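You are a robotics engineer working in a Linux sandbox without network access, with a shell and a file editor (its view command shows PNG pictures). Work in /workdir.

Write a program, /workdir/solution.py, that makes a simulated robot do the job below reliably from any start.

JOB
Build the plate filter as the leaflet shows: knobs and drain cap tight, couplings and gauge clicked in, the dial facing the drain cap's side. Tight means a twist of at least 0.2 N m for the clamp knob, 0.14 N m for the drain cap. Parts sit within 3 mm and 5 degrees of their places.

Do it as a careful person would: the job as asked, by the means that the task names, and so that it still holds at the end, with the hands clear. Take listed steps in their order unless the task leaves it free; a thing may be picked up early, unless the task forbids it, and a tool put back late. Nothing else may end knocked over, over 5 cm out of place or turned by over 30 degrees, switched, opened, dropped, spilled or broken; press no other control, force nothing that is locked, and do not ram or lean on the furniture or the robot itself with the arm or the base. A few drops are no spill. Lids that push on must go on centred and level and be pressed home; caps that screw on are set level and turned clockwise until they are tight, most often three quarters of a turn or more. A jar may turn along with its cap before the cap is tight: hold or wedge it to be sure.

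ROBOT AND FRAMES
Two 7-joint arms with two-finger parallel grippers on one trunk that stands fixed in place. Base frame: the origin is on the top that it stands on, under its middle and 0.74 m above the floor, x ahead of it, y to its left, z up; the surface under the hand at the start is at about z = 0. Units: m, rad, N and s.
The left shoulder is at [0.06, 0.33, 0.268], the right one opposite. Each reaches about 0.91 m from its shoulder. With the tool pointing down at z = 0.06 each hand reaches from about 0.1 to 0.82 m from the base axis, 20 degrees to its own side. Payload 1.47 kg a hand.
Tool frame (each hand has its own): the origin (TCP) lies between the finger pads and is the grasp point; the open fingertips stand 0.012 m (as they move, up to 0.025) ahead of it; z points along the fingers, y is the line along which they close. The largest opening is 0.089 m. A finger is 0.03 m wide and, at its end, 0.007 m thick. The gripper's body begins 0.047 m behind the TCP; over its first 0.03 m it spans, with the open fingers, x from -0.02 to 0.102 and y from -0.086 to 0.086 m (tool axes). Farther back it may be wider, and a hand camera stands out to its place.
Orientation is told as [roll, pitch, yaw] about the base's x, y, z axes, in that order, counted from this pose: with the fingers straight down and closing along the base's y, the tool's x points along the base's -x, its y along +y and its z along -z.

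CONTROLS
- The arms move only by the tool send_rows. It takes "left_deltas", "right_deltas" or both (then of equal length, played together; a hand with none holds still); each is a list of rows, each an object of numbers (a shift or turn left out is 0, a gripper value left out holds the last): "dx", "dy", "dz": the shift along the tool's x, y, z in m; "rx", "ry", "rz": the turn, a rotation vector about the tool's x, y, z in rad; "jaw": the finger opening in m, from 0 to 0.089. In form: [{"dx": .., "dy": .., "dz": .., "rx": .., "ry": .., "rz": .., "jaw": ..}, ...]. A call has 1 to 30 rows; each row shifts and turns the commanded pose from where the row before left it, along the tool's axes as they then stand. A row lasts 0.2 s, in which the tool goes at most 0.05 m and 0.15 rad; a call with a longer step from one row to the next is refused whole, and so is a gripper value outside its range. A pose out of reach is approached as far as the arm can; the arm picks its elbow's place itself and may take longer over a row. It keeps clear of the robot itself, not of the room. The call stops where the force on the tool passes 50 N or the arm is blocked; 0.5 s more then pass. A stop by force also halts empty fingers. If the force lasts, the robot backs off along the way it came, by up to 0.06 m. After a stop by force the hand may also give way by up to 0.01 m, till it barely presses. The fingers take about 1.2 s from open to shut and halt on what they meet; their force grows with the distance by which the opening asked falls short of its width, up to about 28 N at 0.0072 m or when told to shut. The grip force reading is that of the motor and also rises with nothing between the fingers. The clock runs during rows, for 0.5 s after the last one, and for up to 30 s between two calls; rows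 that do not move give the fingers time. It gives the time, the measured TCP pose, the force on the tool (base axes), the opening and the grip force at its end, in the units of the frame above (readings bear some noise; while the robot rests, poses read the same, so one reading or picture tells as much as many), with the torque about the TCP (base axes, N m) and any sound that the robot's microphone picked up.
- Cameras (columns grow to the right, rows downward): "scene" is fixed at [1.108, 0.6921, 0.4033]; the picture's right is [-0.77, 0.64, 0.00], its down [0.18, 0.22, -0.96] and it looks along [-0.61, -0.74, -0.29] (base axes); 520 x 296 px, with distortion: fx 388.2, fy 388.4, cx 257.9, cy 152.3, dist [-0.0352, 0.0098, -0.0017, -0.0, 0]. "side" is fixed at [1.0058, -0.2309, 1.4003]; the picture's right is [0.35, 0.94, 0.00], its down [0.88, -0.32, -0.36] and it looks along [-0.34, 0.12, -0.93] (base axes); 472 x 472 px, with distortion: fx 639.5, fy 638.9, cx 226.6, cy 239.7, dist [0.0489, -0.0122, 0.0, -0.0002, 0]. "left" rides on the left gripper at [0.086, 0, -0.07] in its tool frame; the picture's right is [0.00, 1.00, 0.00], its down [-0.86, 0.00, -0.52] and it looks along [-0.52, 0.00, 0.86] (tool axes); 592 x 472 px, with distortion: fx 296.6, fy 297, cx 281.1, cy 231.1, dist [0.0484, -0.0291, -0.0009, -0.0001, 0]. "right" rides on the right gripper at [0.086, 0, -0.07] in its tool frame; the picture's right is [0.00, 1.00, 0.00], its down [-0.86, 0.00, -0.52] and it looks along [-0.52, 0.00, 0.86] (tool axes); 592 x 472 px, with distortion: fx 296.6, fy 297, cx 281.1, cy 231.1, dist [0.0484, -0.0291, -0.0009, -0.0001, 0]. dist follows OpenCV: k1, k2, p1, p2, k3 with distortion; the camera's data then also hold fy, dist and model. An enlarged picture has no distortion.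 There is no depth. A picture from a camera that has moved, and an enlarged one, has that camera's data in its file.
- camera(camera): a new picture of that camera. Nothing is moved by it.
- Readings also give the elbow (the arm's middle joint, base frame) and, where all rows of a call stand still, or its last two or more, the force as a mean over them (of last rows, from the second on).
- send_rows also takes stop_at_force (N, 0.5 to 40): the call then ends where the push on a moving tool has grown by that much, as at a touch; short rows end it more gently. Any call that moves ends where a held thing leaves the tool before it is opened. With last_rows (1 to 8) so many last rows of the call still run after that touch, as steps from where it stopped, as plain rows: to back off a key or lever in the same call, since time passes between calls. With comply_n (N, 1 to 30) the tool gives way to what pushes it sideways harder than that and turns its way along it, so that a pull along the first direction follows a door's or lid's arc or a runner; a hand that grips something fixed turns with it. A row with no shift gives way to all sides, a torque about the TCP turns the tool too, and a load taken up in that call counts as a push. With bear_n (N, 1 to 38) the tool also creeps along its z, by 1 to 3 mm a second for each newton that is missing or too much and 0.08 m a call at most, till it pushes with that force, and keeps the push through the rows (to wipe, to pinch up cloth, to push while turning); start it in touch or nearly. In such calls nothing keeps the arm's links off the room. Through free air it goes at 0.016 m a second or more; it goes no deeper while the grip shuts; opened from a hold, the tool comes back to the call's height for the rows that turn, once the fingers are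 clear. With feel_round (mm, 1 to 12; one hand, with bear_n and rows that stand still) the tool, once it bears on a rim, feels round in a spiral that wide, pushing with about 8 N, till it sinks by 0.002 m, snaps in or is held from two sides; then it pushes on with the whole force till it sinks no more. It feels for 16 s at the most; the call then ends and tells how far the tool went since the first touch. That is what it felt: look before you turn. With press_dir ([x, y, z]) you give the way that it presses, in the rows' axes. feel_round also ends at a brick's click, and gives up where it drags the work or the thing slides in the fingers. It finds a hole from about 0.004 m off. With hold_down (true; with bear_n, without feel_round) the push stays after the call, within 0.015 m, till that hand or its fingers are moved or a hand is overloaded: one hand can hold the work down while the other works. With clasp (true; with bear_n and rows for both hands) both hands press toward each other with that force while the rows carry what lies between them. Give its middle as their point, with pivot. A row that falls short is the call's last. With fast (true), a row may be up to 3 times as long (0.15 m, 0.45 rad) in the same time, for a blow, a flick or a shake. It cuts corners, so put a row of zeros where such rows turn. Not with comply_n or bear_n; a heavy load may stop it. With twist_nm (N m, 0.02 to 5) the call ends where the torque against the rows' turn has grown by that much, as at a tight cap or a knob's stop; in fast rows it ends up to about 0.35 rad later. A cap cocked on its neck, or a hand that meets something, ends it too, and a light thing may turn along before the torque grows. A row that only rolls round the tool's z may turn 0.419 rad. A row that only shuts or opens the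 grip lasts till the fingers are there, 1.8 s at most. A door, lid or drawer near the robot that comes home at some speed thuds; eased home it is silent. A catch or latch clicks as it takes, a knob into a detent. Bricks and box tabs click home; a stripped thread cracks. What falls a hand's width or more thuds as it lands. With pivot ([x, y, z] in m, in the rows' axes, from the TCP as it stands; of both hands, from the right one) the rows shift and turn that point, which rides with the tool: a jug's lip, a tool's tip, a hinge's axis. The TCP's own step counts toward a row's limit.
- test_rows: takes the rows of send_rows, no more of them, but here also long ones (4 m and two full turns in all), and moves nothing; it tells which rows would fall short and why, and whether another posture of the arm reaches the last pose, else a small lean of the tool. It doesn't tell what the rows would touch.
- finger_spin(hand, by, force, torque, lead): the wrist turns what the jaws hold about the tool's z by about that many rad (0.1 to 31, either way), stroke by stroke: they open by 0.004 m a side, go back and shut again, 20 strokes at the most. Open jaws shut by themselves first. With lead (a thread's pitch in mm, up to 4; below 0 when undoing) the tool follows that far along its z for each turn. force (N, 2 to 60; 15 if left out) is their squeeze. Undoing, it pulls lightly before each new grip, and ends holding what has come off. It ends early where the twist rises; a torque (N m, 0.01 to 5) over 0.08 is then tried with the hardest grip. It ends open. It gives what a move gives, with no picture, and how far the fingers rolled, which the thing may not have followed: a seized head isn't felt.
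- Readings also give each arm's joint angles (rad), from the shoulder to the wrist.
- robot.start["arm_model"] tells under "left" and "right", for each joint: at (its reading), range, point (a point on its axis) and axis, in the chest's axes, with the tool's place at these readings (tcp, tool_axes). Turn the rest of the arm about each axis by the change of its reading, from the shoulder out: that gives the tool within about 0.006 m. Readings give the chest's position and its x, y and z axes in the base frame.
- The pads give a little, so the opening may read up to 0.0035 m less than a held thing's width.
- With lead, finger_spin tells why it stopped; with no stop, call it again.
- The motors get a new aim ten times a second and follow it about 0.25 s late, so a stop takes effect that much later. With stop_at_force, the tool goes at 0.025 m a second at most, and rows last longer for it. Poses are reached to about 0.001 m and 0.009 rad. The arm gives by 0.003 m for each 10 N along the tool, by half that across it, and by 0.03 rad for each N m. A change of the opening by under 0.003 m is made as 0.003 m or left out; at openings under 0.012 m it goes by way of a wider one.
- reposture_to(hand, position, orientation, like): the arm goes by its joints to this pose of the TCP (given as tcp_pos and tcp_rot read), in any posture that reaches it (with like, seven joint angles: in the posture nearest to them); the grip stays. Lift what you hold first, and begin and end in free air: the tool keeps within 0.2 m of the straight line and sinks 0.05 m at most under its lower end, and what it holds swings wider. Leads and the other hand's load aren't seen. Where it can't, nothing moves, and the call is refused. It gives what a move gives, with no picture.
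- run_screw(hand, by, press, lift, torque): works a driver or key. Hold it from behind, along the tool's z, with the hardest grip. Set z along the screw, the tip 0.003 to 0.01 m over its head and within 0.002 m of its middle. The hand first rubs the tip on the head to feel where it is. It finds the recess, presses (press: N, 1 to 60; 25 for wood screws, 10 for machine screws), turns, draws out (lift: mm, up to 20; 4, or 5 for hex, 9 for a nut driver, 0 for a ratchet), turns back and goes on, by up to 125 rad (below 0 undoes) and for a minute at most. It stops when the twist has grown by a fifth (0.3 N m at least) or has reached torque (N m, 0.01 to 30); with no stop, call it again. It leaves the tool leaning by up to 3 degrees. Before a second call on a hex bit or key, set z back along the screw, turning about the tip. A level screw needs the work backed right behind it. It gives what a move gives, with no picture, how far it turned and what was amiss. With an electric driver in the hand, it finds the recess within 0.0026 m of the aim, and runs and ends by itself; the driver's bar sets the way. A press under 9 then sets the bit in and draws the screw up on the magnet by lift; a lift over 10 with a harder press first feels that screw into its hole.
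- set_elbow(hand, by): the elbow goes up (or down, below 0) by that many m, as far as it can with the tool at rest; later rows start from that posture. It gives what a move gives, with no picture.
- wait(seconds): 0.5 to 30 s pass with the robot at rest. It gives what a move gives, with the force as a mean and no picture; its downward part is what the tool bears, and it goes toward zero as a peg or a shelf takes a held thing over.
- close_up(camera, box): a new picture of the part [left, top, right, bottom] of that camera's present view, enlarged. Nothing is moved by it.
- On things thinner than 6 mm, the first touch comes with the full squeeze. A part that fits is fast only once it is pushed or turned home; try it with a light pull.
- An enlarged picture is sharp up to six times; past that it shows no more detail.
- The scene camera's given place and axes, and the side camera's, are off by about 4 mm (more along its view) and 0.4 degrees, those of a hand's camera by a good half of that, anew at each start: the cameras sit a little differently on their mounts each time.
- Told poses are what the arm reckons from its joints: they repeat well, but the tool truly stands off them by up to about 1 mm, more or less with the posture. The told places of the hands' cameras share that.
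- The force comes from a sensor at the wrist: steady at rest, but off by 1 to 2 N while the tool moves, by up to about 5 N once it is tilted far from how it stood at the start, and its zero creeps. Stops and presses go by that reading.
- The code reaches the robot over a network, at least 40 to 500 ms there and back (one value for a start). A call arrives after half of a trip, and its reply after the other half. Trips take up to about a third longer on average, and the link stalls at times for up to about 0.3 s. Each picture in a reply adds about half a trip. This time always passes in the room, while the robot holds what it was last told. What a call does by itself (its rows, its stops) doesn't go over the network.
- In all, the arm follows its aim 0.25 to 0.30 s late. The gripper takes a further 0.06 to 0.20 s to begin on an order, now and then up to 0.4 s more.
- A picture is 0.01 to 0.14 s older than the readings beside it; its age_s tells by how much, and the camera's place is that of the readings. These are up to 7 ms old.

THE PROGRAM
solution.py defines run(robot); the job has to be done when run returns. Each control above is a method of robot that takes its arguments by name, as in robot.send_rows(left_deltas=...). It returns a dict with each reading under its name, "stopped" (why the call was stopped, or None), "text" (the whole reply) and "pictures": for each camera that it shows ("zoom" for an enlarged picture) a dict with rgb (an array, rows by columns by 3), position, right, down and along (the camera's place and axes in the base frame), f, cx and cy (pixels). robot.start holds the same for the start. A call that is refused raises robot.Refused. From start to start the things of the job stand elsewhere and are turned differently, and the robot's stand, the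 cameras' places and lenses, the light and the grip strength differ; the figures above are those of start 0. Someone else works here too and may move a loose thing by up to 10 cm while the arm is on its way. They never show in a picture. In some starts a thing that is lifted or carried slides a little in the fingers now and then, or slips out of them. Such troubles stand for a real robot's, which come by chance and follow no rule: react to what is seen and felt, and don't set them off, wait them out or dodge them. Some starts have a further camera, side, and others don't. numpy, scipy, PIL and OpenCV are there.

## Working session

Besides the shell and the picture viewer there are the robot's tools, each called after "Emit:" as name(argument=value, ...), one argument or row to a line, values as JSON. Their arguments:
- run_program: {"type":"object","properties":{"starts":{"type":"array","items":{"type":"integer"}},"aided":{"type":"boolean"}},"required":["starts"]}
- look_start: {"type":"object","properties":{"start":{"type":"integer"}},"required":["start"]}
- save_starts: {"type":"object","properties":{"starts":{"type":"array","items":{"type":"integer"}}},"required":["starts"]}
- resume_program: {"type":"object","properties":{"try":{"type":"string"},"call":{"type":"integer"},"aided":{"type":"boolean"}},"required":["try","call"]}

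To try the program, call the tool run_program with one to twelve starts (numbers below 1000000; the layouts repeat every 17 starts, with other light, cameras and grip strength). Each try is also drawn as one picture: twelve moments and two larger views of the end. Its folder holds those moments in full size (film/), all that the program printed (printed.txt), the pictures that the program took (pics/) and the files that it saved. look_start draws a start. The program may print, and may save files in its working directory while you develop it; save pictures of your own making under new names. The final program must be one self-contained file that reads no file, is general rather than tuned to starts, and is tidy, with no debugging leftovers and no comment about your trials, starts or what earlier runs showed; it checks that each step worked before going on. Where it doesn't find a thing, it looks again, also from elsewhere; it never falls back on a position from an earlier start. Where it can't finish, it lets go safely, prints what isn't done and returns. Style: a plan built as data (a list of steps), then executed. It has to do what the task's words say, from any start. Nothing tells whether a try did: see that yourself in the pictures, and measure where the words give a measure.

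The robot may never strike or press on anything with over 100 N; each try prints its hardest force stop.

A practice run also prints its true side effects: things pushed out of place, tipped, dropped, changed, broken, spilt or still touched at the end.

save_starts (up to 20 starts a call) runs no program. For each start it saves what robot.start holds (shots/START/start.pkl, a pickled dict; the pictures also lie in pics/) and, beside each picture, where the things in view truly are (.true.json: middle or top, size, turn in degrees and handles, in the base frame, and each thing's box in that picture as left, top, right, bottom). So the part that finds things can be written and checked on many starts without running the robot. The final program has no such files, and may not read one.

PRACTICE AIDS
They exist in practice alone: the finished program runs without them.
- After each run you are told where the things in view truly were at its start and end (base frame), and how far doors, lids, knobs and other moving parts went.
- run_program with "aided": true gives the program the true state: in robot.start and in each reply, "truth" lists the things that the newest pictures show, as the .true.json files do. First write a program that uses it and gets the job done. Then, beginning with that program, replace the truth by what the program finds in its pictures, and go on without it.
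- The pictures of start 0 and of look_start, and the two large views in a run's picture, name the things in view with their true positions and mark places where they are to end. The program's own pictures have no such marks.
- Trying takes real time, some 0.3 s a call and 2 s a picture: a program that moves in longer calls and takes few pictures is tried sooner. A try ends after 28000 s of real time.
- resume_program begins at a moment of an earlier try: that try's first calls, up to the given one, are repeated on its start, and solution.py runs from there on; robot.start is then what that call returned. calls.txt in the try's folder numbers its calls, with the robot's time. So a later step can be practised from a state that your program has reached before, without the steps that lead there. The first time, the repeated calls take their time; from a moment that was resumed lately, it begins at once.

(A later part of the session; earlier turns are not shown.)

```bash
cd /workdir && cat src/f_clutter.py src/g_bench.py
```

```text
# ---------------------------------------------------------------- keeping the hand clear

BODY = [(np.add(lo, hi) / 2 * MM, np.subtract(hi, lo) / 2 * MM) for lo, hi in (
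    ((-30, -53, -90), (30, 53, -45)), ((-43, -53, -165), (43, 53, -88)), ((-65, -21, -124), (-30, 21, -79)),
    ((68, -18, -108), (111, 18, -60)), ((52, -18, -125), (75, 18, -92)), ((30, -18, -165), (100, 18, -105)))]
CORNERS = np.array(list(itertools.product((-1, 1), repeat=3)))
TIP_EDGES = np.array(list(itertools.product(np.linspace(-1, 1, 9), (-1, 1), (0.5, 1))))


class Clutter:
    """Everything that a hand might meet, as shapes with their poses."""

    def __init__(self, things):
        self.things = [(shape, inverse(pose)) for shape, pose in things]
        self.middles = np.array([apply(pose, shape.middle) for shape, pose in things])
        self.reaches = np.array([[shape.reach] for shape, _ in things])
        self.cloud = np.asfortranarray(np.vstack([apply(pose, shape.skin) for shape, pose in things]))

    def distance(self, points, within=0.03):
        """How far each point is from the nearest thing, up to a limit."""
        d = np.full(len(points), within)
        for (shape, to_shape), close in zip(self.things, cdist(self.middles, points) < self.reaches + within):
            if close.any():
                d[close] = np.minimum(d[close], shape.distance(apply(to_shape, points[close])))
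        return d

    def gaps(self, arm, tool, opening, load=None):
        """The least gap that the hand and wrist leave at a pose, and the gap to the things' edges alone."""
        boxes = finger_boxes(opening) + BODY
        if load is not None:
            skin = apply(load.pose, load.kind.shape.skin)
            boxes.append(((skin.max(0) + skin.min(0)) / 2, (skin.max(0) - skin.min(0)) / 2))
        cloud = tool[:3, :3].T @ (self.cloud.T - tool[:3, 3:])
        cloud = cloud[:, (np.abs(cloud[0] - 0.02) < 0.115) & (np.abs(cloud[1]) < 0.115) & (np.abs(cloud[2] + 0.04) < 0.15)]
        to_edges = 0.03
        for middle, half in boxes if cloud.size else ():
            out = [np.abs(cloud[k] - middle[k]) - half[k] for k in range(3)]
            outside = np.sqrt(sum(np.maximum(each, 0) ** 2 for each in out))
            to_edges = min(to_edges, (outside + np.minimum(np.maximum.reduce(out), 0)).min())
        if to_edges < 0:
            return to_edges, to_edges
        probes = np.vstack([m + h * CORNERS for m, h in boxes] + [m + h * TIP_EDGES for m, h in boxes[:2]])
        end, way = arm.forearm(tool)
        balls = np.array([apply(tool, (0, 0, -0.19)), apply(tool, WRIST), end, end - 0.09 * way, end - 0.18 * way])
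        to_wrist = (self.distance(balls, 0.12) - (0.055, 0.065, 0.08, 0.075, 0.07)).min()
        return min(to_edges, to_wrist, self.distance(apply(tool, probes)).min()), to_edges

    def in_sight(self, point, eye):
        ray = point + unit(eye - point) * np.arange(0.02, np.linalg.norm(eye - point), 0.005)[:, None]
        return self.distance(ray).min() > 0.004


# ---------------------------------------------------------------- ways to hold a part

@dataclass(eq=False)
class Grip:
    tool: np.ndarray      # the tool's pose in the part's frame
    width: float
    cost: float


def grip(width, height, depth=0.0, lean=0.0, slide=0.0, camera=0.0, cost=0.0):
    """A grip (mm, degrees) with the fingertips reaching by depth past a height on the axis, the hand leant toward x."""
    R = tool_axes(np.radians(camera), Y * np.radians(lean))
    tips = Z * height + R[:, 2] * depth + R[:, 0] * slide
    return Grip(frame(R, tips * MM - R[:, 2] * fingertip(width * MM)), width * MM, cost)


def grips(width, heights, leans=(0,), depths=(0,), slides=(0,), cameras=(0,), cost=0.0):
    """Every blend of these choices; the earlier entries of each list are the better ones."""
    choices = itertools.product(*map(enumerate, (heights, leans, depths, slides, cameras)))
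    return [grip(width, height, depth, lean, slide, camera, cost + 0.7 * h + 0.15 * i + 0.35 * j + 0.15 * k + 0.2 * n)
            for (h, height), (i, lean), (j, depth), (k, slide), (n, camera) in choices]


GRIPS = {       # with which a part can be put in its place
    "plate": grips(56, (1, 2.2, 4, 6, 7.8), cameras=(90,))
    + grips(56, (1, 2.2, 4, 7.8), slides=(0, 9, -9), cameras=(101, 79, 112, 68), cost=1.2),
    "head": grips(56, (2, 4, 7, 9.5), cameras=(90,)) + grips(56, (4, 9.5), slides=(0, 9, -9), cameras=(105, 75), cost=1.8),
    "pad": grips(46, (1.4,)) + grips(46, (2.6, 3.8), cost=1.5),
    "knob": grips(27.5, (16, 21)),
    "cap": grips(25.7, (4, 8)) + grips(25.7, (7,), (15, 25), cameras=(0, 180), cost=0.6),
    "coupling": grips(20, (22,), (60, 68, 52, 75), (2.5, 1.2), (0, -3, -6), (180,))
    + grips(20, (22,), (45, 38), (2.5, 1.2), (6, 9), cost=0.8),
    "gauge": grips(40, (54,), (50, 60, 42, 70), (3, 1, -1.5), (8, 4))
    + grips(40, (54,), (62, 69, 75), (3, 1, -1.5), (-7, -3), (180,)),
}
BOTH_WAYS, ENDWISE = (0, 180), (90, 270)
SPARE_GRIPS = {     # with which it can only be laid down elsewhere, or another way up
    "knob": grips(28.5, (24.5,), (45, 60, 90, 120, 135), (8, 5, 2), (0,), BOTH_WAYS, 1)
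    + grips(28.5, (24.5,), (90,), (5, 2), (9, -9), BOTH_WAYS, 1.5) + grips(16.8, (3,), (90,), (4, 1), (0,), BOTH_WAYS, 1.5)
    + grips(30, (15,), (90,), (4, 0, -3), (0, 8, -8), ENDWISE, 1.5) + grips(28.5, (28,), (180,), cost=1),
    "cap": grips(25.7, (9,), (45, 60, 90, 135), (3,), (0,), BOTH_WAYS, 1) + grips(17, (8.5,), (90,), (3, -3), (0,), ENDWISE, 1.5),
    "coupling": grips(20, (21,), (90, 105, 120), (5, 2.5, 0.6), (0, 7, -7), BOTH_WAYS)
    + grips(49, (24.5,), (90,), (4, 1), (0, 8, -8), ENDWISE, 1.5),
    "gauge": grips(40, (54,), (90, 105, 120), (5, 1.5, -2.5), (0, 7, -7), BOTH_WAYS)
    + grips(40, (54,), (90,), (4, -2.5), (0,), (28, -28, 152, 208), 0.5) + grips(74, (37,), (90,), (4, 1), (0,), ENDWISE, 2),
}
SPINS = {"plate": spread(2), "head": spread(2), "pad": spread(24), "knob": spread(6), "cap": spread(24),
         "coupling": spread(18), "gauge": spread(2)}
ROUND = ("pad", "cap", "coupling")
LEAST_GAP, WIDE, NARROW = 0.6 * MM, 15 * MM, 7 * MM


@dataclass(eq=False)
class Hold:
    """A grip of an arm on a part at some pose, the part spun about its axis as its symmetry allows."""
    arm: Arm
    grip: Grip
    spin: float
    tool: np.ndarray
    opening: float
    cost: float


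def best_hold(clutter, arm, grip, pose, spins, slacks, bias=None):
    """The easiest clear way for an arm to have this grip on a part at a pose, or None."""
    tools = [spun(pose, spin) @ grip.tool for spin in spins]
    costs = [arm.strain(tool) + (bias(spin) if bias else 0) for spin, tool in zip(spins, tools)]
    best = None
    for k in np.argsort(costs):
        if costs[k] >= (best.cost - 0.05 if best else np.inf):
            break
        for tight, slack in enumerate(slacks):
            cost = costs[k] + 0.5 * tight
            for height, ample in ((0, 5 * MM), (0.015, 14 * MM), (0.04, 14 * MM)):
                gap, room = clutter.gaps(arm, raised(tools[k], height), grip.width + slack)
                cost += max(1 - room / ample, 0) ** 2
                if gap < LEAST_GAP or best and cost >= best.cost:
                    break
            else:
                best = Hold(arm, grip, spins[k], tools[k], grip.width + slack, cost)
    return best


def tilt_of(pose):
    return angle_between(pose[:3, 2], Z)


def squared_up(kind, pose):
    """A round part's pose, spun so that its x points as far up as it can."""
    if kind.family not in ROUND:
        return pose
    up = Z @ pose[:3, :3] + 0.02 * X @ pose[:3, :3]
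    return spun(pose, np.arctan2(up[1], up[0]))


def spins_of(kind, pose):
    return spread(12) if kind.family == "knob" and tilt_of(pose) > 0.8 else SPINS[kind.family]


# ---------------------------------------------------------------- the bench: what is where, and getting about

CLEARANCE = 12 * MM
STANDING = np.array([1.5 * MM, 1.5 * MM, 0.4 * MM, 0.001, 0.001, 0.02])
SURE, LIKELY = 0.5, 0.38      # scores of a fit


def overhead(yaw, lean=0.35):
    """The tool's axes with its camera toward a heading; the default lean makes the camera look straight down."""
    return tool_axes(yaw, lean * np.cross(-Z, heading(yaw)))


def eye_of(tool):
    return apply(tool, CAMERA)


class Bench:
    def __init__(self, robot):
        self.arms = [Arm(robot, "left"), Arm(robot, "right")]
        self.base = self.mat = self.leaflet = None
        self.loose, self.built, self.mistakes, self.lost = [], [], [], []

    def things(self, without=None):
        parts = [(p.kind.shape, p.pose) for p in self.loose + self.built if p is not without]
        return [(BASE, self.base), *parts]

    def clutter(self, without=None):
        boards = [self.leaflet] if self.leaflet is not None else [self.mat @ at(-140, y) for y in (-200, 200)]
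        room = [(ROOM, self.mat), (MAT_SHAPE, self.mat)] + [(LEAFLET, board @ LEAFLET_LEAN) for board in boards]
        return Clutter(room + self.things(without))

    def set_base(self, pose):
        """Take note of where the base stands now; what is built on it goes along."""
        level = frame(axes_from(Z, pose[:3, 1]), (*pose[:2, 3], self.mat[2, 3]))
        for part in self.built:
            part.pose = level @ inverse(self.base) @ part.pose
        self.base = level

    def built_at(self, kind, seat):
        """The part that has been put in a seat, if any."""
        place, within = apply(self.base, seat[:3, 3]), (0.01 if kind.family in ("plate", "pad") else 0.02)
        return next((p for p in self.built if p.kind is kind and np.linalg.norm(p.pose[:3, 3] - place) < within), None)

    # ---- moving

    def park(self, arm):
        if not arm.parked():
            self.travel(arm, arm.parking, OPEN)
        if abs(arm.joints[2] - ELBOW_ON_TOP) > 0.4:
            arm.reposture(arm.parking)

    def go(self, arm, goal, jaw=None):
        """Up, across and down to a pose, with the other arm out of the way."""
        for each in self.arms:
            if each is not arm or abs(arm.joints[2]) > 1.3 and not arm.load and apart(arm.pose, goal)[0] > 0.14:
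                self.park(each)
        self.travel(arm, goal, jaw)

    def travel(self, arm, goal, jaw):
        clutter, opening = self.clutter(), max(arm.opening, jaw or 0)
        for height in np.arange(0.06, 0.42, 0.02):
            a, b = (raised(pose, max(height - pose[2, 3], 0)) for pose in (arm.aim, goal))
            if all(clutter.gaps(arm, pose, opening, arm.load)[0] > CLEARANCE for pose in [a, *arm.between(a, b, 0.015, 0.15)]):
                break
        if jaw is not None and jaw > arm.opening and apart(a, arm.aim)[0] > 0.01:
            arm.move(a)
        if apart(arm.aim, goal)[0] > 0.06 or apart(arm.aim, goal)[1] > 0.4:
            if not arm.can_follow([a, b, goal]):
                arm.move(raised(a, max(0.3 - a[2, 3], 0)))
                a = b = raised(b, max(0.25 - b[2, 3], 0))
                if trouble := trouble_with(arm.reposture, b):
                    arm.shunned.append(goal)
                    raise trouble
        if arm.move(a, b, goal, jaw=jaw, pause=1, roaming=True) and not arm.is_at(goal):
            arm.move(goal)
        if not arm.is_at(goal):
            arm.shunned.append(goal)
            raise Trouble(f"the {arm.side} hand did not get to where it was sent")

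    # ---- looking

    def viewpoints(self, arm, point, distance, near, without=None):
        """Clear poses from which an arm's camera sees a point, those most like another pose first."""
        clutter, hiding, yaw = self.clutter(), self.clutter(without), yaw_and_lean(near[:3, :3])[0]
        poses = [looking_at(point, overhead(yaw + spin, lean), distance + farther)
                 for spin in spread(12) for lean in (0.35, 0, -0.3) for farther in (0, 0.06)]
        costs = [arm.strain(pose) + 0.3 * abs(arm.roll_at(pose) - arm.roll_at(near)) + 0.4 * apart(pose, near)[1]
                 + 5 * (np.linalg.norm(eye_of(pose) - point) - distance) for pose in poses]
        for k in np.argsort(costs):
            if np.isfinite(costs[k]) and clutter.gaps(arm, poses[k], OPEN, arm.load)[0] > CLEARANCE + 3 * MM:
                if hiding.in_sight(point, eye_of(poses[k])):
                    yield poses[k]

    def look_from(self, arm, pose, point, radius, without=None, jaw=OPEN):
        self.go(arm, pose, jaw)
        view = arm.look(point, radius)
        view.in_the_way = self.things(without)
        return view

    def look_twice(self, arm, point, radius, near, without=None, distance=0.17, jaw=OPEN):
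        """Pictures of a place from two sides; the hand ends up turned much like a given pose."""
        poses = self.viewpoints(arm, point, distance, near, without)
        last = next(poses, None)
        if last is None:
            raise Trouble("no view of the place")
        aside = itertools.islice((p for p in poses if angle_between(eye_of(p) - point, eye_of(last) - point) > 0.45), 4)
        first = sorted(aside, key=lambda pose: abs(arm.roll_at(pose) - arm.roll))[:1]
        return [self.look_from(arm, pose, point, radius, without, jaw) for pose in (*first, last)]

    def nearest_arm(self, point):
        return min(self.arms, key=lambda arm: flat_distance(arm.shoulder, point))

    def arm_for(self, point):
        """The arm that is at a place already, or else the nearest."""
        return next((arm for arm in self.arms if flat_distance(arm.pose[:3, 3], point) < 0.12), self.nearest_arm(point))

    # ---- finding the base and the parts

    def locate_base(self):
        arm, other = self.arms
        for each in self.arms:
            each.move(raised(each.aim, max(0.33 - each.aim[2, 3], 0)), jaw=OPEN)
        other.move(other.parking)
        height, width = arm.lens["rgb"].shape[:2]
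        for x, y, yaw in ((0.53, 0.03, 0), (0.5, 0.03, -0.8), (0.45, -0.12, -0.4), (0.55, 0.2, 0), (0.4, 0.1, 0.5)):
            arm.move(looking_at(np.array([x, y, 0]), overhead(yaw), 0.41))
            views = [arm.picture([0.15 * width, 0, 0.85 * width, 0.7 * height]), *arm.panorama()]
            base, score = find_base(views)
            if score > SURE:
                self.base = self.mat = frame(axes_from(Z, base[:3, 1]), (*base[:2, 3], MAT_THICKNESS * MM))
                return
        raise Trouble("the base is not to be seen")

    def recover_base(self, arm):
        """Find the base afresh, from farther off. Gives how it has moved."""
        before, middle = self.base, apply(self.base, (0.03, 0, 0.04))
        views = self.look_twice(arm, middle, 0.17, arm.pose, distance=0.28, jaw=None)
        for view in views:
            view.in_the_way = arm.carried(view.tool)
        fits = []
        for guess in (pose for pose in (before, find_base(views)[0]) if pose is not None):
            for view in views:
                view.in_the_way = arm.carried(view.tool) + [(p.kind.shape, guess @ inverse(before) @ p.pose) for p in self.built]
            fits.append(fit(BASE, guess, views, STANDING * (4, 4, 1, 1, 1, 3)))
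        base, score = max(fits, key=lambda f: f[1])
        if score < LIKELY:
            raise Trouble("the base is not to be seen")
        self.set_base(base)
        return self.base @ inverse(before)

    def calibrate(self, arm):
        """Learn how a hand's camera sits on its mount, from pictures of the base taken all round."""
        middle = apply(self.base, (0.02, 0, 0.04))
        ahead = np.arctan2(*(middle - arm.shoulder)[1::-1])
        views = []
        for spin, leans in sorted(((-2.3, (0.6, 0.35)), (-1.2, (0, 0.35)), (0, (0.65, 0.35)), (1.2, (0, 0.35)), (2.3, (0.2, 0.35))),
                                  key=lambda look: -look[0] * np.sign(arm.roll or 1)):
            poses = [looking_at(middle, overhead(ahead + spin, lean), 0.28) for lean in leans]
            views += [self.look_from(arm, pose, middle, 0.115, jaw=OPEN) for pose in poses if arm.strain(pose) < 1.5][:1]
        if len(views) < 3:
            raise Trouble(f"the {arm.side} camera can't get round the base")
        for view in views:
            view.in_the_way = []
        trials = []
        for spin, shift in ((0, 0), (-0.012, 0), (0.012, 0), (0, 2.5 * MM), (0, -2.5 * MM)):
            for view in views:
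                view.camera = view.told
            base, score = fit(BASE, shifted(spun(self.base, spin), X * shift), views, STANDING, COARSE, calibrate=True)
            trials.append((score, base, inverse(views[0].told) @ views[0].camera))
        score, base, mount_error = max(trials, key=lambda trial: trial[0])
        if score < SURE:
            raise Trouble(f"the {arm.side} camera gives no clear picture of the base")
        arm.mount_error, arm.gains = mount_error, mat_gains(views, self.mat)
        self.set_base(base)
        self.mat = self.base

    def scan(self, arm, height=0.36, offset=0.0):
        """Pictures of an arm's side of the bench, taken from straight above."""
        places = [apply(self.mat, (0.03 + offset, y + offset, 0)) for y in np.linspace(-0.37, 0.41, 7)]
        views = []
        for place in sorted((p for p in places if self.nearest_arm(p) is arm), key=lambda p: arm.sign * p[1]):
            poses = [looking_at(place, overhead(yaw), height) for yaw in (-np.pi / 2, np.pi / 2)]
            pose = min(poses, key=lambda p: arm.strain(p) + 0.3 * abs(arm.roll_at(p) - arm.roll))
            self.go(arm, raised(pose, max(0.05 - self.clutter().gaps(arm, pose, OPEN)[0] - 0.02, 0) * 3), OPEN)
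            views += arm.panorama()
        return views

    def survey(self):
        self.locate_base()
        views = []
        for arm in self.arms:
            self.calibrate(arm)
            views += self.scan(arm)
        self.leaflet = find_leaflet(views, self.mat)
        self.take_stock(views)
        if self.missing():
            self.take_stock([view for arm in self.arms[::-1] for view in self.scan(arm, 0.3, 0.04)])

    def missing(self):
        return [kind for kind in KINDS.values() if sum(p.kind is kind for p in self.loose + self.built) < kind.count]

    def take_stock(self, views):
        """Look in these pictures for the parts whose places aren't known."""
        for view in views:
            view.in_the_way = [(BASE, self.base)] + [(p.kind.shape, p.pose) for p in self.built]
        for part in find_parts(views, self.missing(), self.base, self.leaflet, self.loose + self.built):
            doubted = any(p.kind is part.kind and flat_distance(p.middle, part.middle) < 0.01 and part.score < p.score + 0.1
                          for p in self.mistakes)
            if part.kind in self.missing() and not doubted:
                self.loose.append(part)

    def search_round(self, place):
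        """Look for what is missing about the place where it was last known to be."""
        arm, place = self.nearest_arm(place), np.array([*place[:2], self.mat[2, 3]])
        views, eyes = [], []
        for pose in self.viewpoints(arm, place + Z * 0.05, 0.27, arm.pose):
            if all(np.linalg.norm(eye_of(pose) - eye) > 0.13 for eye in eyes):
                self.go(arm, pose, OPEN)
                views += arm.panorama()
                eyes.append(eye_of(pose))
            if len(eyes) == 3:
                break
        self.take_stock(views)

    def stock_of(self, kind):
        """The loose parts of a kind, after a search for any that are lost."""
        while self.lost:
            self.search_round(self.lost.pop())
        for height, offset in ((0.33, 0.0), (0.27, -0.04)):
            if not any(p.kind is kind for p in self.loose):
                self.take_stock([view for arm in self.arms for view in self.scan(arm, height, offset)])
                self.mistakes.clear()
        parts = [p for p in self.loose if p.kind is kind]
        if not parts:
            raise Hopeless(f"no {kind.name} is to be seen")
        return parts

    def examine(self, arm, part, near, jaw):
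        """Measure a loose part from close by. Gives False, and forgets it, if it isn't there."""
        kind = part.kind
        views = self.look_twice(arm, part.middle, kind.shape.reach + 0.02, near, part, jaw=jaw)
        level = apply(part.pose, kind.shape.skin)[:, 2].min()
        guesses = (part.pose, recognise(kind, part.middle, views, level, 0.014).pose)
        seen = polished(max((measure(kind, guess, views) for guess in guesses), key=lambda p: p.score), views)
        if seen.score < LIKELY:
            self.loose.remove(part)
            self.mistakes.append(part)
            self.lost.append(part.middle)
            return False
        part.pose, part.score = levelled(seen.pose), seen.score
        return True
```

```bash
cd /workdir && cat src/h_routes.py src/i_carry.py
```

```text
# ---------------------------------------------------------------- choosing how a part gets to its place

LET_GO_ABOVE = {"pad": 2.6 * MM, "coupling": 6 * MM, "gauge": 4 * MM}      # the fingers needn't fit lower than this
DETOUR_COST = 2.0


@dataclass(eq=False)
class Route:
    """One hand takes a part up and puts it down: in its seat, or else on the mat."""
    part: Part
    pick: Hold
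    put: Hold
    seat: np.ndarray
    final: bool
    cost: float


def pick_hold(clutter, arm, grip, kind, pose):
    return best_hold(clutter, arm, grip, pose, spins_of(kind, pose), (WIDE, NARROW))


def seat_hold(clutter, arm, grip, kind, seat, picked_at):
    """The hold that puts a part in its seat: a knob with room left to turn it, the gauge facing the right way."""
    def bias(spin):
        if kind.family == "knob":
            return 0.5 * abs(arm.roll_at(spun(seat, spin) @ grip.tool) + 2.0)
        return 2 * (kind.family == "gauge") * angle_between(heading(spin), heading(picked_at))
    spins = spread(24) if kind.family in ("knob", "gauge") else SPINS[kind.family]
    return best_hold(clutter, arm, grip, raised(seat, LET_GO_ABOVE.get(kind.family, 0)), picked_at + spins, (NARROW,), bias)


def direct_route(bench, part, seat, arms):
    kind, clutter, best = part.kind, bench.clutter(part), None
    for grip, arm in itertools.product(sorted(GRIPS[kind.family], key=lambda g: g.cost), arms):
        bound = best.cost - 0.3 if best else np.inf
        if grip.cost > bound:
            break
        pick = pick_hold(clutter, arm, grip, kind, squared_up(kind, part.pose))
        put = pick and grip.cost + pick.cost < bound and seat_hold(clutter, arm, grip, kind, seat, pick.spin)
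        if put and (not best or grip.cost + pick.cost + put.cost < best.cost):
            best = Route(part, pick, put, seat, True, grip.cost + pick.cost + put.cost)
    return best


def free_spots(bench, clutter, kind):
    """Places on the mat with room for a part, well apart; first those that both arms reach with ease."""
    grid = itertools.product(range(MAT[0] + 35, MAT[1] - 34, 12), range(MAT[2] + 35, MAT[3] - 34, 12), [0])
    grid = apply(bench.mat, np.array(list(grid)) * MM)
    grid = grid[clutter.distance(grid + Z * 4 * MM) > 3 * MM]
    standing = clutter.cloud[clutter.cloud[:, 2] > bench.mat[2, 3] + 2 * MM]
    room = KDTree(standing[:, :2]).query(grid[:, :2])[0] - kind.shape.reach
    stretch = np.max([np.linalg.norm(grid - arm.shoulder, axis=1) for arm in bench.arms], axis=0)
    spots = []
    for k in np.argsort(stretch - 4 * np.minimum(room, 0.03)):
        if room[k] > 5 * MM and all(flat_distance(grid[k], spot) > 0.045 for spot in spots):
            spots.append(grid[k])
    return spots


def lying_at(kind, R, spot):
    pose = resting(kind, R, spot, spot[2] + 0.5 * MM)
    return squared_up(kind, shifted(pose, (spot - apply(pose, kind.shape.middle)) * (1, 1, 0)))


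def best_few(holds, count):
    """The best few holds of each arm, with the hand leant in as many ways as there are."""
    chosen = {}
    for hold in sorted(filter(None, holds), key=lambda hold: hold.cost + hold.grip.cost):
        chosen.setdefault(hold.arm, {}).setdefault(tuple(hold.grip.tool[:3, 0].round(2)), hold)
    return [hold for ways in chosen.values() for hold in list(ways.values())[:count]]


def onward_holds(bench, clutter, kind, seat, spot):
    """Holds that lead on from the mat: to the seat, or at a higher cost to standing upright on a spot."""
    facing = np.pi * (kind.family == "gauge")
    seating = best_few((seat_hold(clutter, arm, g, kind, seat, facing)
                        for arm in bench.arms for g in GRIPS[kind.family] if g.cost < 1.2), 2)
    upright = lying_at(kind, np.eye(3), spot)
    righting = best_few((best_hold(clutter, arm, g, upright, SPINS[kind.family], (NARROW,))
                         for arm in bench.arms for g in SPARE_GRIPS.get(kind.family, []) if kind.family in ("knob", "cap")), 2)
    return seating + [replace(hold, cost=hold.cost + 2 * DETOUR_COST) for hold in righting]


def detour(bench, part, seat, arms):
    """A route to a spot on the mat from which the part can go on."""
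    kind, clutter = part.kind, bench.clutter(part)
    usable, spots = GRIPS[kind.family] + SPARE_GRIPS.get(kind.family, []), free_spots(bench, clutter, kind)[:14]
    firsts = best_few((pick_hold(clutter, arm, g, kind, squared_up(kind, part.pose)) for arm in arms for g in usable), 5)
    if not firsts or not spots:
        return None
    lasts, best = onward_holds(bench, clutter, kind, seat, spots[0]), None
    for tried, spot in enumerate(spots):
        for pose in (lying_at(kind, R, spot) for R in rests(kind)):
            if tilt_of(pose) > tilt_of(part.pose) + 0.6 and kind.family not in ("coupling", "gauge"):
                continue
            onward = ((last, pick_hold(clutter, last.arm, last.grip, kind, pose)) for last in lasts
                      if not best or last.cost + last.grip.cost < best.cost - 0.5)
            rest = min((last.cost + last.grip.cost + pick.cost for last, pick in onward if pick), default=np.inf)
            for pick in firsts:
                cost = rest + pick.cost + pick.grip.cost
                if cost < (best.cost - 0.2 if best else np.inf):
                    put = best_hold(clutter, pick.arm, pick.grip, pose, spins_of(kind, pose), (NARROW,))
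                    if put and (not best or cost + put.cost < best.cost):
                        best = Route(part, pick, put, pose, False, cost + put.cost)
        if best and best.cost < 3 + 2 * tried:
            break
    return best


def best_route(bench, parts, seat, arms):
    """The easiest way for one of these parts toward a seat, or None."""
    routes = [route for part in parts if (route := direct_route(bench, part, seat, arms))]
    if min((route.cost for route in routes), default=np.inf) > DETOUR_COST + 2:
        routes += [route for part in parts if (route := detour(bench, part, seat, arms))]
    return min(routes, key=lambda route: route.cost + DETOUR_COST * (not route.final), default=None)


# ---------------------------------------------------------------- carrying a part to its seat

SQUEEZE = {"pad": 4 * MM}
SHORT = {"plate": 1.8 * MM, "head": 2 * MM, "pad": 6.5 * MM, "knob": 1.5 * MM, "cap": 2.5 * MM,
         "coupling": PLUG * MM - 5 * MM, "gauge": PLUG * MM - 5 * MM}     # a part that gets this near its seat is in it
IN_HAND = np.array([1.5 * MM, 0.7 * MM, 1.0 * MM, 0.01, 0.05, 0.03])
NUDGES = [0 * X] + [radius * heading(angle) for radius in (0.7 * MM, 1.3 * MM) for angle in np.radians([0, 180, 120, 300, 60, 240])]
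TOUCH = 3.5


def reach_down(bench, arm, tool, opening, above=0.035):
    """Bring the open fingers down to a pose, feeling for anything in their way."""
    bench.go(arm, raised(tool, above), opening)
    arm.settle(raised(tool, above))
    for _ in range(2):
        if arm.move(tool, shift=4 * MM, stop_at_force=TOUCH + 1) or arm.height_over(tool) < 1.5 * MM:
            return
    arm.shunned.append(tool)
    raise Astray("something is in the fingers' way")


def withdraw(arm, opening, by=0.035):
    arm.load = None
    arm.set_jaw(opening)
    arm.move(raised(arm.aim, by), shift=12 * MM)


def take(bench, part, hold):
    arm, width = hold.arm, hold.grip.width
    reach_down(bench, arm, hold.tool, hold.opening)
    arm.set_jaw(width - SQUEEZE.get(part.kind.family, 7.5 * MM))
    if not -3 * MM < arm.opening - width < 3.5 * MM:
        arm.shunned.append(hold.tool)
        raise Trouble(f"the fingers missed the {part.kind.name}")
    held = inverse(arm.pose) @ squared_up(part.kind, part.pose)
    bench.loose.remove(part)
    arm.load = Part(part.kind, shifted(held, -Y * (inverse(arm.pose) @ hold.tool)[1, 3]))
    arm.move(raised(arm.aim, 0.03), shift=10 * MM)


def check_load(bench, arm):
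    """Measure how the load sits in the fingers now: it may slide and pivot, and the gauge may roll on its rim."""
    kind, pose = arm.load.kind, arm.pose @ arm.load.pose
    view = arm.look(apply(pose, kind.shape.middle), kind.shape.reach + 0.008)
    view.in_the_way = bench.things()
    axes, rolls = axes_from(pose[:3, 2], arm.pose[:3, 1]), kind.family == "gauge"
    slack = IN_HAND * (1, 1, 1, 1 + 9 * rolls, 1, 1)
    best = fit(kind.shape, pose, [view], slack, COARSE[1 - rolls:], axes)
    for shift, pivot in itertools.product((0, 4 * MM, -4 * MM), (0, 0.2, -0.2)) if best[1] < SURE + 0.08 else ():
        guess = arm.pose @ frame(turn(Y * pivot), X * shift) @ arm.load.pose
        trial = fit(kind.shape, guess, [view], 2 * slack, COARSE, axes)
        if trial[1] > best[1] + 0.07:
            best = trial
    if best[1] > LIKELY:
        arm.load.pose = inverse(arm.pose) @ best[0]


def check_base(bench, arm, place):
    """Measure the base from here, or the head if the place is on it. Gives how that differs from what was known."""
    head = next((p for p in bench.built if p.kind.family == "head" and flat_distance(p.middle, place) < 0.02), None)
    shape, known = (head.kind.shape, head.pose) if head else (BASE, bench.base)
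    view = arm.look(place, 0.07 if head else 0.1)
    view.in_the_way = bench.things(head)[1:] + arm.carried(arm.pose)
    seen, score = fit(shape, known, [view], STANDING, COARSE[1:])
    if score < LIKELY:
        return bench.recover_base(arm)
    change = seen @ inverse(known)
    bench.set_base(change @ bench.base)
    return change


def lower(arm, tool, short):
    """Lower the load gently; where it catches, try again a hair to one side. Gives whether it got there."""
    for nudge in NUDGES:
        goal = shifted(tool, nudge - Z * 0.5 * MM)
        if nudge.any():
            arm.move(raised(goal, arm.height_over(goal) + 1.2 * MM), shift=2 * MM)
        arm.move(goal, shift=3 * MM, stop_at_force=TOUCH)
        if arm.height_over(tool) < short:
            return True
    return False


def feel_in(arm, tool, short):
    """Lower the load onto the rim of its seat and feel round till it sinks in. Gives whether it did."""
    arm.move(tool, shift=3 * MM, stop_at_force=TOUCH)
    if arm.height_over(tool) > short:
        arm.send([{"dz": 0.0}], bear_n=9, feel_round=3, press_dir=(-Z @ arm.pose[:3, :3]).tolist())
    return arm.height_over(tool) < short


def put_down(bench, route):
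    """Line the load up over its seat by eye and lower it there. The fingers stay shut."""
    arm, kind = route.put.arm, route.part.kind
    seat = spun(route.seat, route.put.spin - route.pick.spin)
    on_rods = route.final and kind.family in ("plate", "head")
    above = bench.base[2, 3] + (ROD_TOP + 8) * MM - seat[2, 3] if on_rods else 0.022
    bench.go(arm, raised(spun(route.seat, route.put.spin) @ route.put.grip.tool, above))
    for _ in range(3):
        check_load(bench, arm)
        if route.final:
            seat = check_base(bench, arm, seat[:3, 3]) @ seat
        tool = seat @ inverse(arm.load.pose)
        if apart(tool, route.put.tool)[1] > 0.1 and bench.clutter().gaps(arm, tool, route.put.opening)[0] < 0:
            raise Trouble(f"the {kind.name} has turned in the fingers")
        if apart(raised(tool, above), arm.pose)[0] > 0.01:
            bench.go(arm, raised(tool, above))
            continue
        arm.settle(raised(tool, above), finely=route.final)
        way_in = feel_in if route.final and kind.family in ("knob", "cap", "coupling", "gauge") else lower
        if way_in(arm, tool, SHORT[kind.family] if route.final else 4 * MM):
            return
        arm.move(raised(arm.aim, above - arm.height_over(tool)), shift=8 * MM)
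    raise Trouble(f"the {kind.name} would not go down into place")


def let_go(arm, parts, width):
    part = Part(arm.load.kind, arm.pose @ arm.load.pose)
    parts.append(part)
    withdraw(arm, width + NARROW)
    return part


def off_seat(kind, pose, seat):
    """How far a part is from its seat: across, in height and in tilt."""
    return flat_distance(pose[:3, 3], seat[:3, 3]), pose[2, 3] - seat[2, 3], tilt_of(pose)


def sight(bench, arm, part, twice=False):
    """Measure a part on the filter."""
    point, radius, slack = part.middle, part.kind.shape.reach + 0.012, LOOSE * (0.3, 0.3, 0.3, 0.2, 0.2, 1)
    if twice:
        views = bench.look_twice(arm, point, radius, arm.pose, part)
    else:
        pose = next(bench.viewpoints(arm, point, 0.17, arm.pose, part), arm.pose)
        views = [bench.look_from(arm, pose, point, radius, part)]
    return measure(part.kind, part.pose, views, COARSE, slack), views


def is_seated(seen, seat):
    across, height, tilt = off_seat(seen.kind, seen.pose, seat)
    if seen.kind.family in ("coupling", "gauge"):
        return seen.score > LIKELY and across < 5 * MM and height < SHORT["gauge"] + 2 * MM and tilt < 0.3
    return seen.score > LIKELY and across < 3.2 * MM and abs(height) < 2.4 * MM and tilt < 0.05 + 0.07 * (seen.kind.family == "cap")


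def confirm_seated(bench, arm, part, seat):
    """See that a part that was let go of lies in its seat. If not, it counts as loose again."""
    for twice in (False, True):
        seen, views = sight(bench, arm, part, twice)
        if is_seated(seen, seat):
            part.pose = seen.pose
            return
    bench.built.remove(part)
    seen = max(seen, recognise(part.kind, part.middle, views, seat[2, 3], 0.012), key=lambda p: p.score)
    if seen.score > SURE:
        bench.loose.append(seen)
    else:
        bench.lost.append(part.middle)
    raise Trouble(f"the {part.kind.name} did not stay in its seat")


def in_seat(bench, kind, seat):
    """The part in a seat, if any. One that has gone missing may have dropped into it, or onto it."""
    if bench.built_at(kind, seat) is None and kind in bench.missing():
        pose = bench.base @ seat
        seen, views = sight(bench, bench.arm_for(pose[:3, 3]), Part(kind, pose), twice=True)
        seen = max(seen, recognise(kind, seen.middle, views, pose[2, 3], 0.012), key=lambda p: p.score)
        if seen.score > SURE + 0.1 and seen.pose[2, 3] > pose[2, 3] - 2.4 * MM:
            (bench.built if is_seated(seen, pose) else bench.loose).append(seen)
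    return bench.built_at(kind, seat)


def choose_route(bench, kind, seat):
    """The way for a part of this kind, planned anew once the part has been seen from close by."""
    for _ in range(5):
        parts = bench.stock_of(kind)
        route = best_route(bench, parts, seat, bench.arms)
        part = route.part if route else min(parts, key=lambda p: p.score)
        arm = route.pick.arm if route else bench.nearest_arm(part.middle)
        if bench.examine(arm, part, route.pick.tool if route else arm.pose, max(route.pick.opening if route else 0, 0.05)):
            if route := best_route(bench, [part], seat, [arm]):
                return route
    raise Trouble(f"there is no clear way to take the {kind.name} to its place")


def bring(bench, kind, seat):
    """Get a part into its seat, by way of the mat if need be. Gives the route, with the part still held."""
    for _ in range(5):
        route = choose_route(bench, kind, bench.base @ seat)
        take(bench, route.part, route.pick)
        put_down(bench, route)
        if route.final:
            return route
        let_go(route.put.arm, bench.loose, route.put.grip.width)
    raise Trouble(f"the {kind.name} won't lie so that it can be fitted")


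def fit_part(bench, kind, seat):
    """Lay a part in its seat and see that it stays there."""
    part = in_seat(bench, kind, seat)
    arm = bench.arm_for(apply(bench.base, seat[:3, 3]))
    if part is None:
        put = bring(bench, kind, seat).put
        arm, part = put.arm, let_go(put.arm, bench.built, put.grip.width)
    confirm_seated(bench, arm, part, bench.base @ seat)


def seated(bench, kind, seat):
    """The part in a seat; if it has come out, it is fitted again."""
    if bench.built_at(kind, seat) is None:
        fit_part(bench, kind, seat)
    return bench.built_at(kind, seat)


def lay_aside(bench, arm):
    """Put the load down on a free spot of the mat, turned as it would rest there."""
    kind, clutter = arm.load.kind, bench.clutter()
    now = arm.pose @ arm.load.pose
    hold = Grip(inverse(arm.load.pose), arm.opening, 0)
    for spot in free_spots(bench, clutter, kind):
        for R in sorted(rests(kind), key=lambda R: np.linalg.norm(rotvec_of(R.T @ now[:3, :3]))):
            pose = lying_at(kind, R, spot)
            put = best_hold(clutter, arm, hold, pose, spins_of(kind, pose), (NARROW,))
            if put and put.cost < 2.5:
                bench.go(arm, raised(put.tool, 0.022))
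                arm.move(raised(put.tool, -2 * MM), shift=3 * MM, stop_at_force=TOUCH)
                let_go(arm, bench.loose, arm.opening)
                return
    raise Trouble(f"there is no room to put the {kind.name} down")


def clear_hands(bench, trouble):
    """After trouble: get the hands up and empty, and note where things may have gone astray."""
    for arm in (arm for arm in bench.arms if not arm.parked()):
        if arm.load and not isinstance(trouble, Slipped):
            try:
                lay_aside(bench, arm)
                continue
            except Slipped:
                pass
            except Trouble:
                arm.move(raised(arm.aim, -arm.aim[2, 3]), shift=5 * MM, stop_at_force=TOUCH)
        if arm.load or isinstance(trouble, Astray):
            bench.lost.append(arm.pose[:3, 3])
        withdraw(arm, max(arm.opening, arm.jaw + 7.5 * MM) + NARROW)
```

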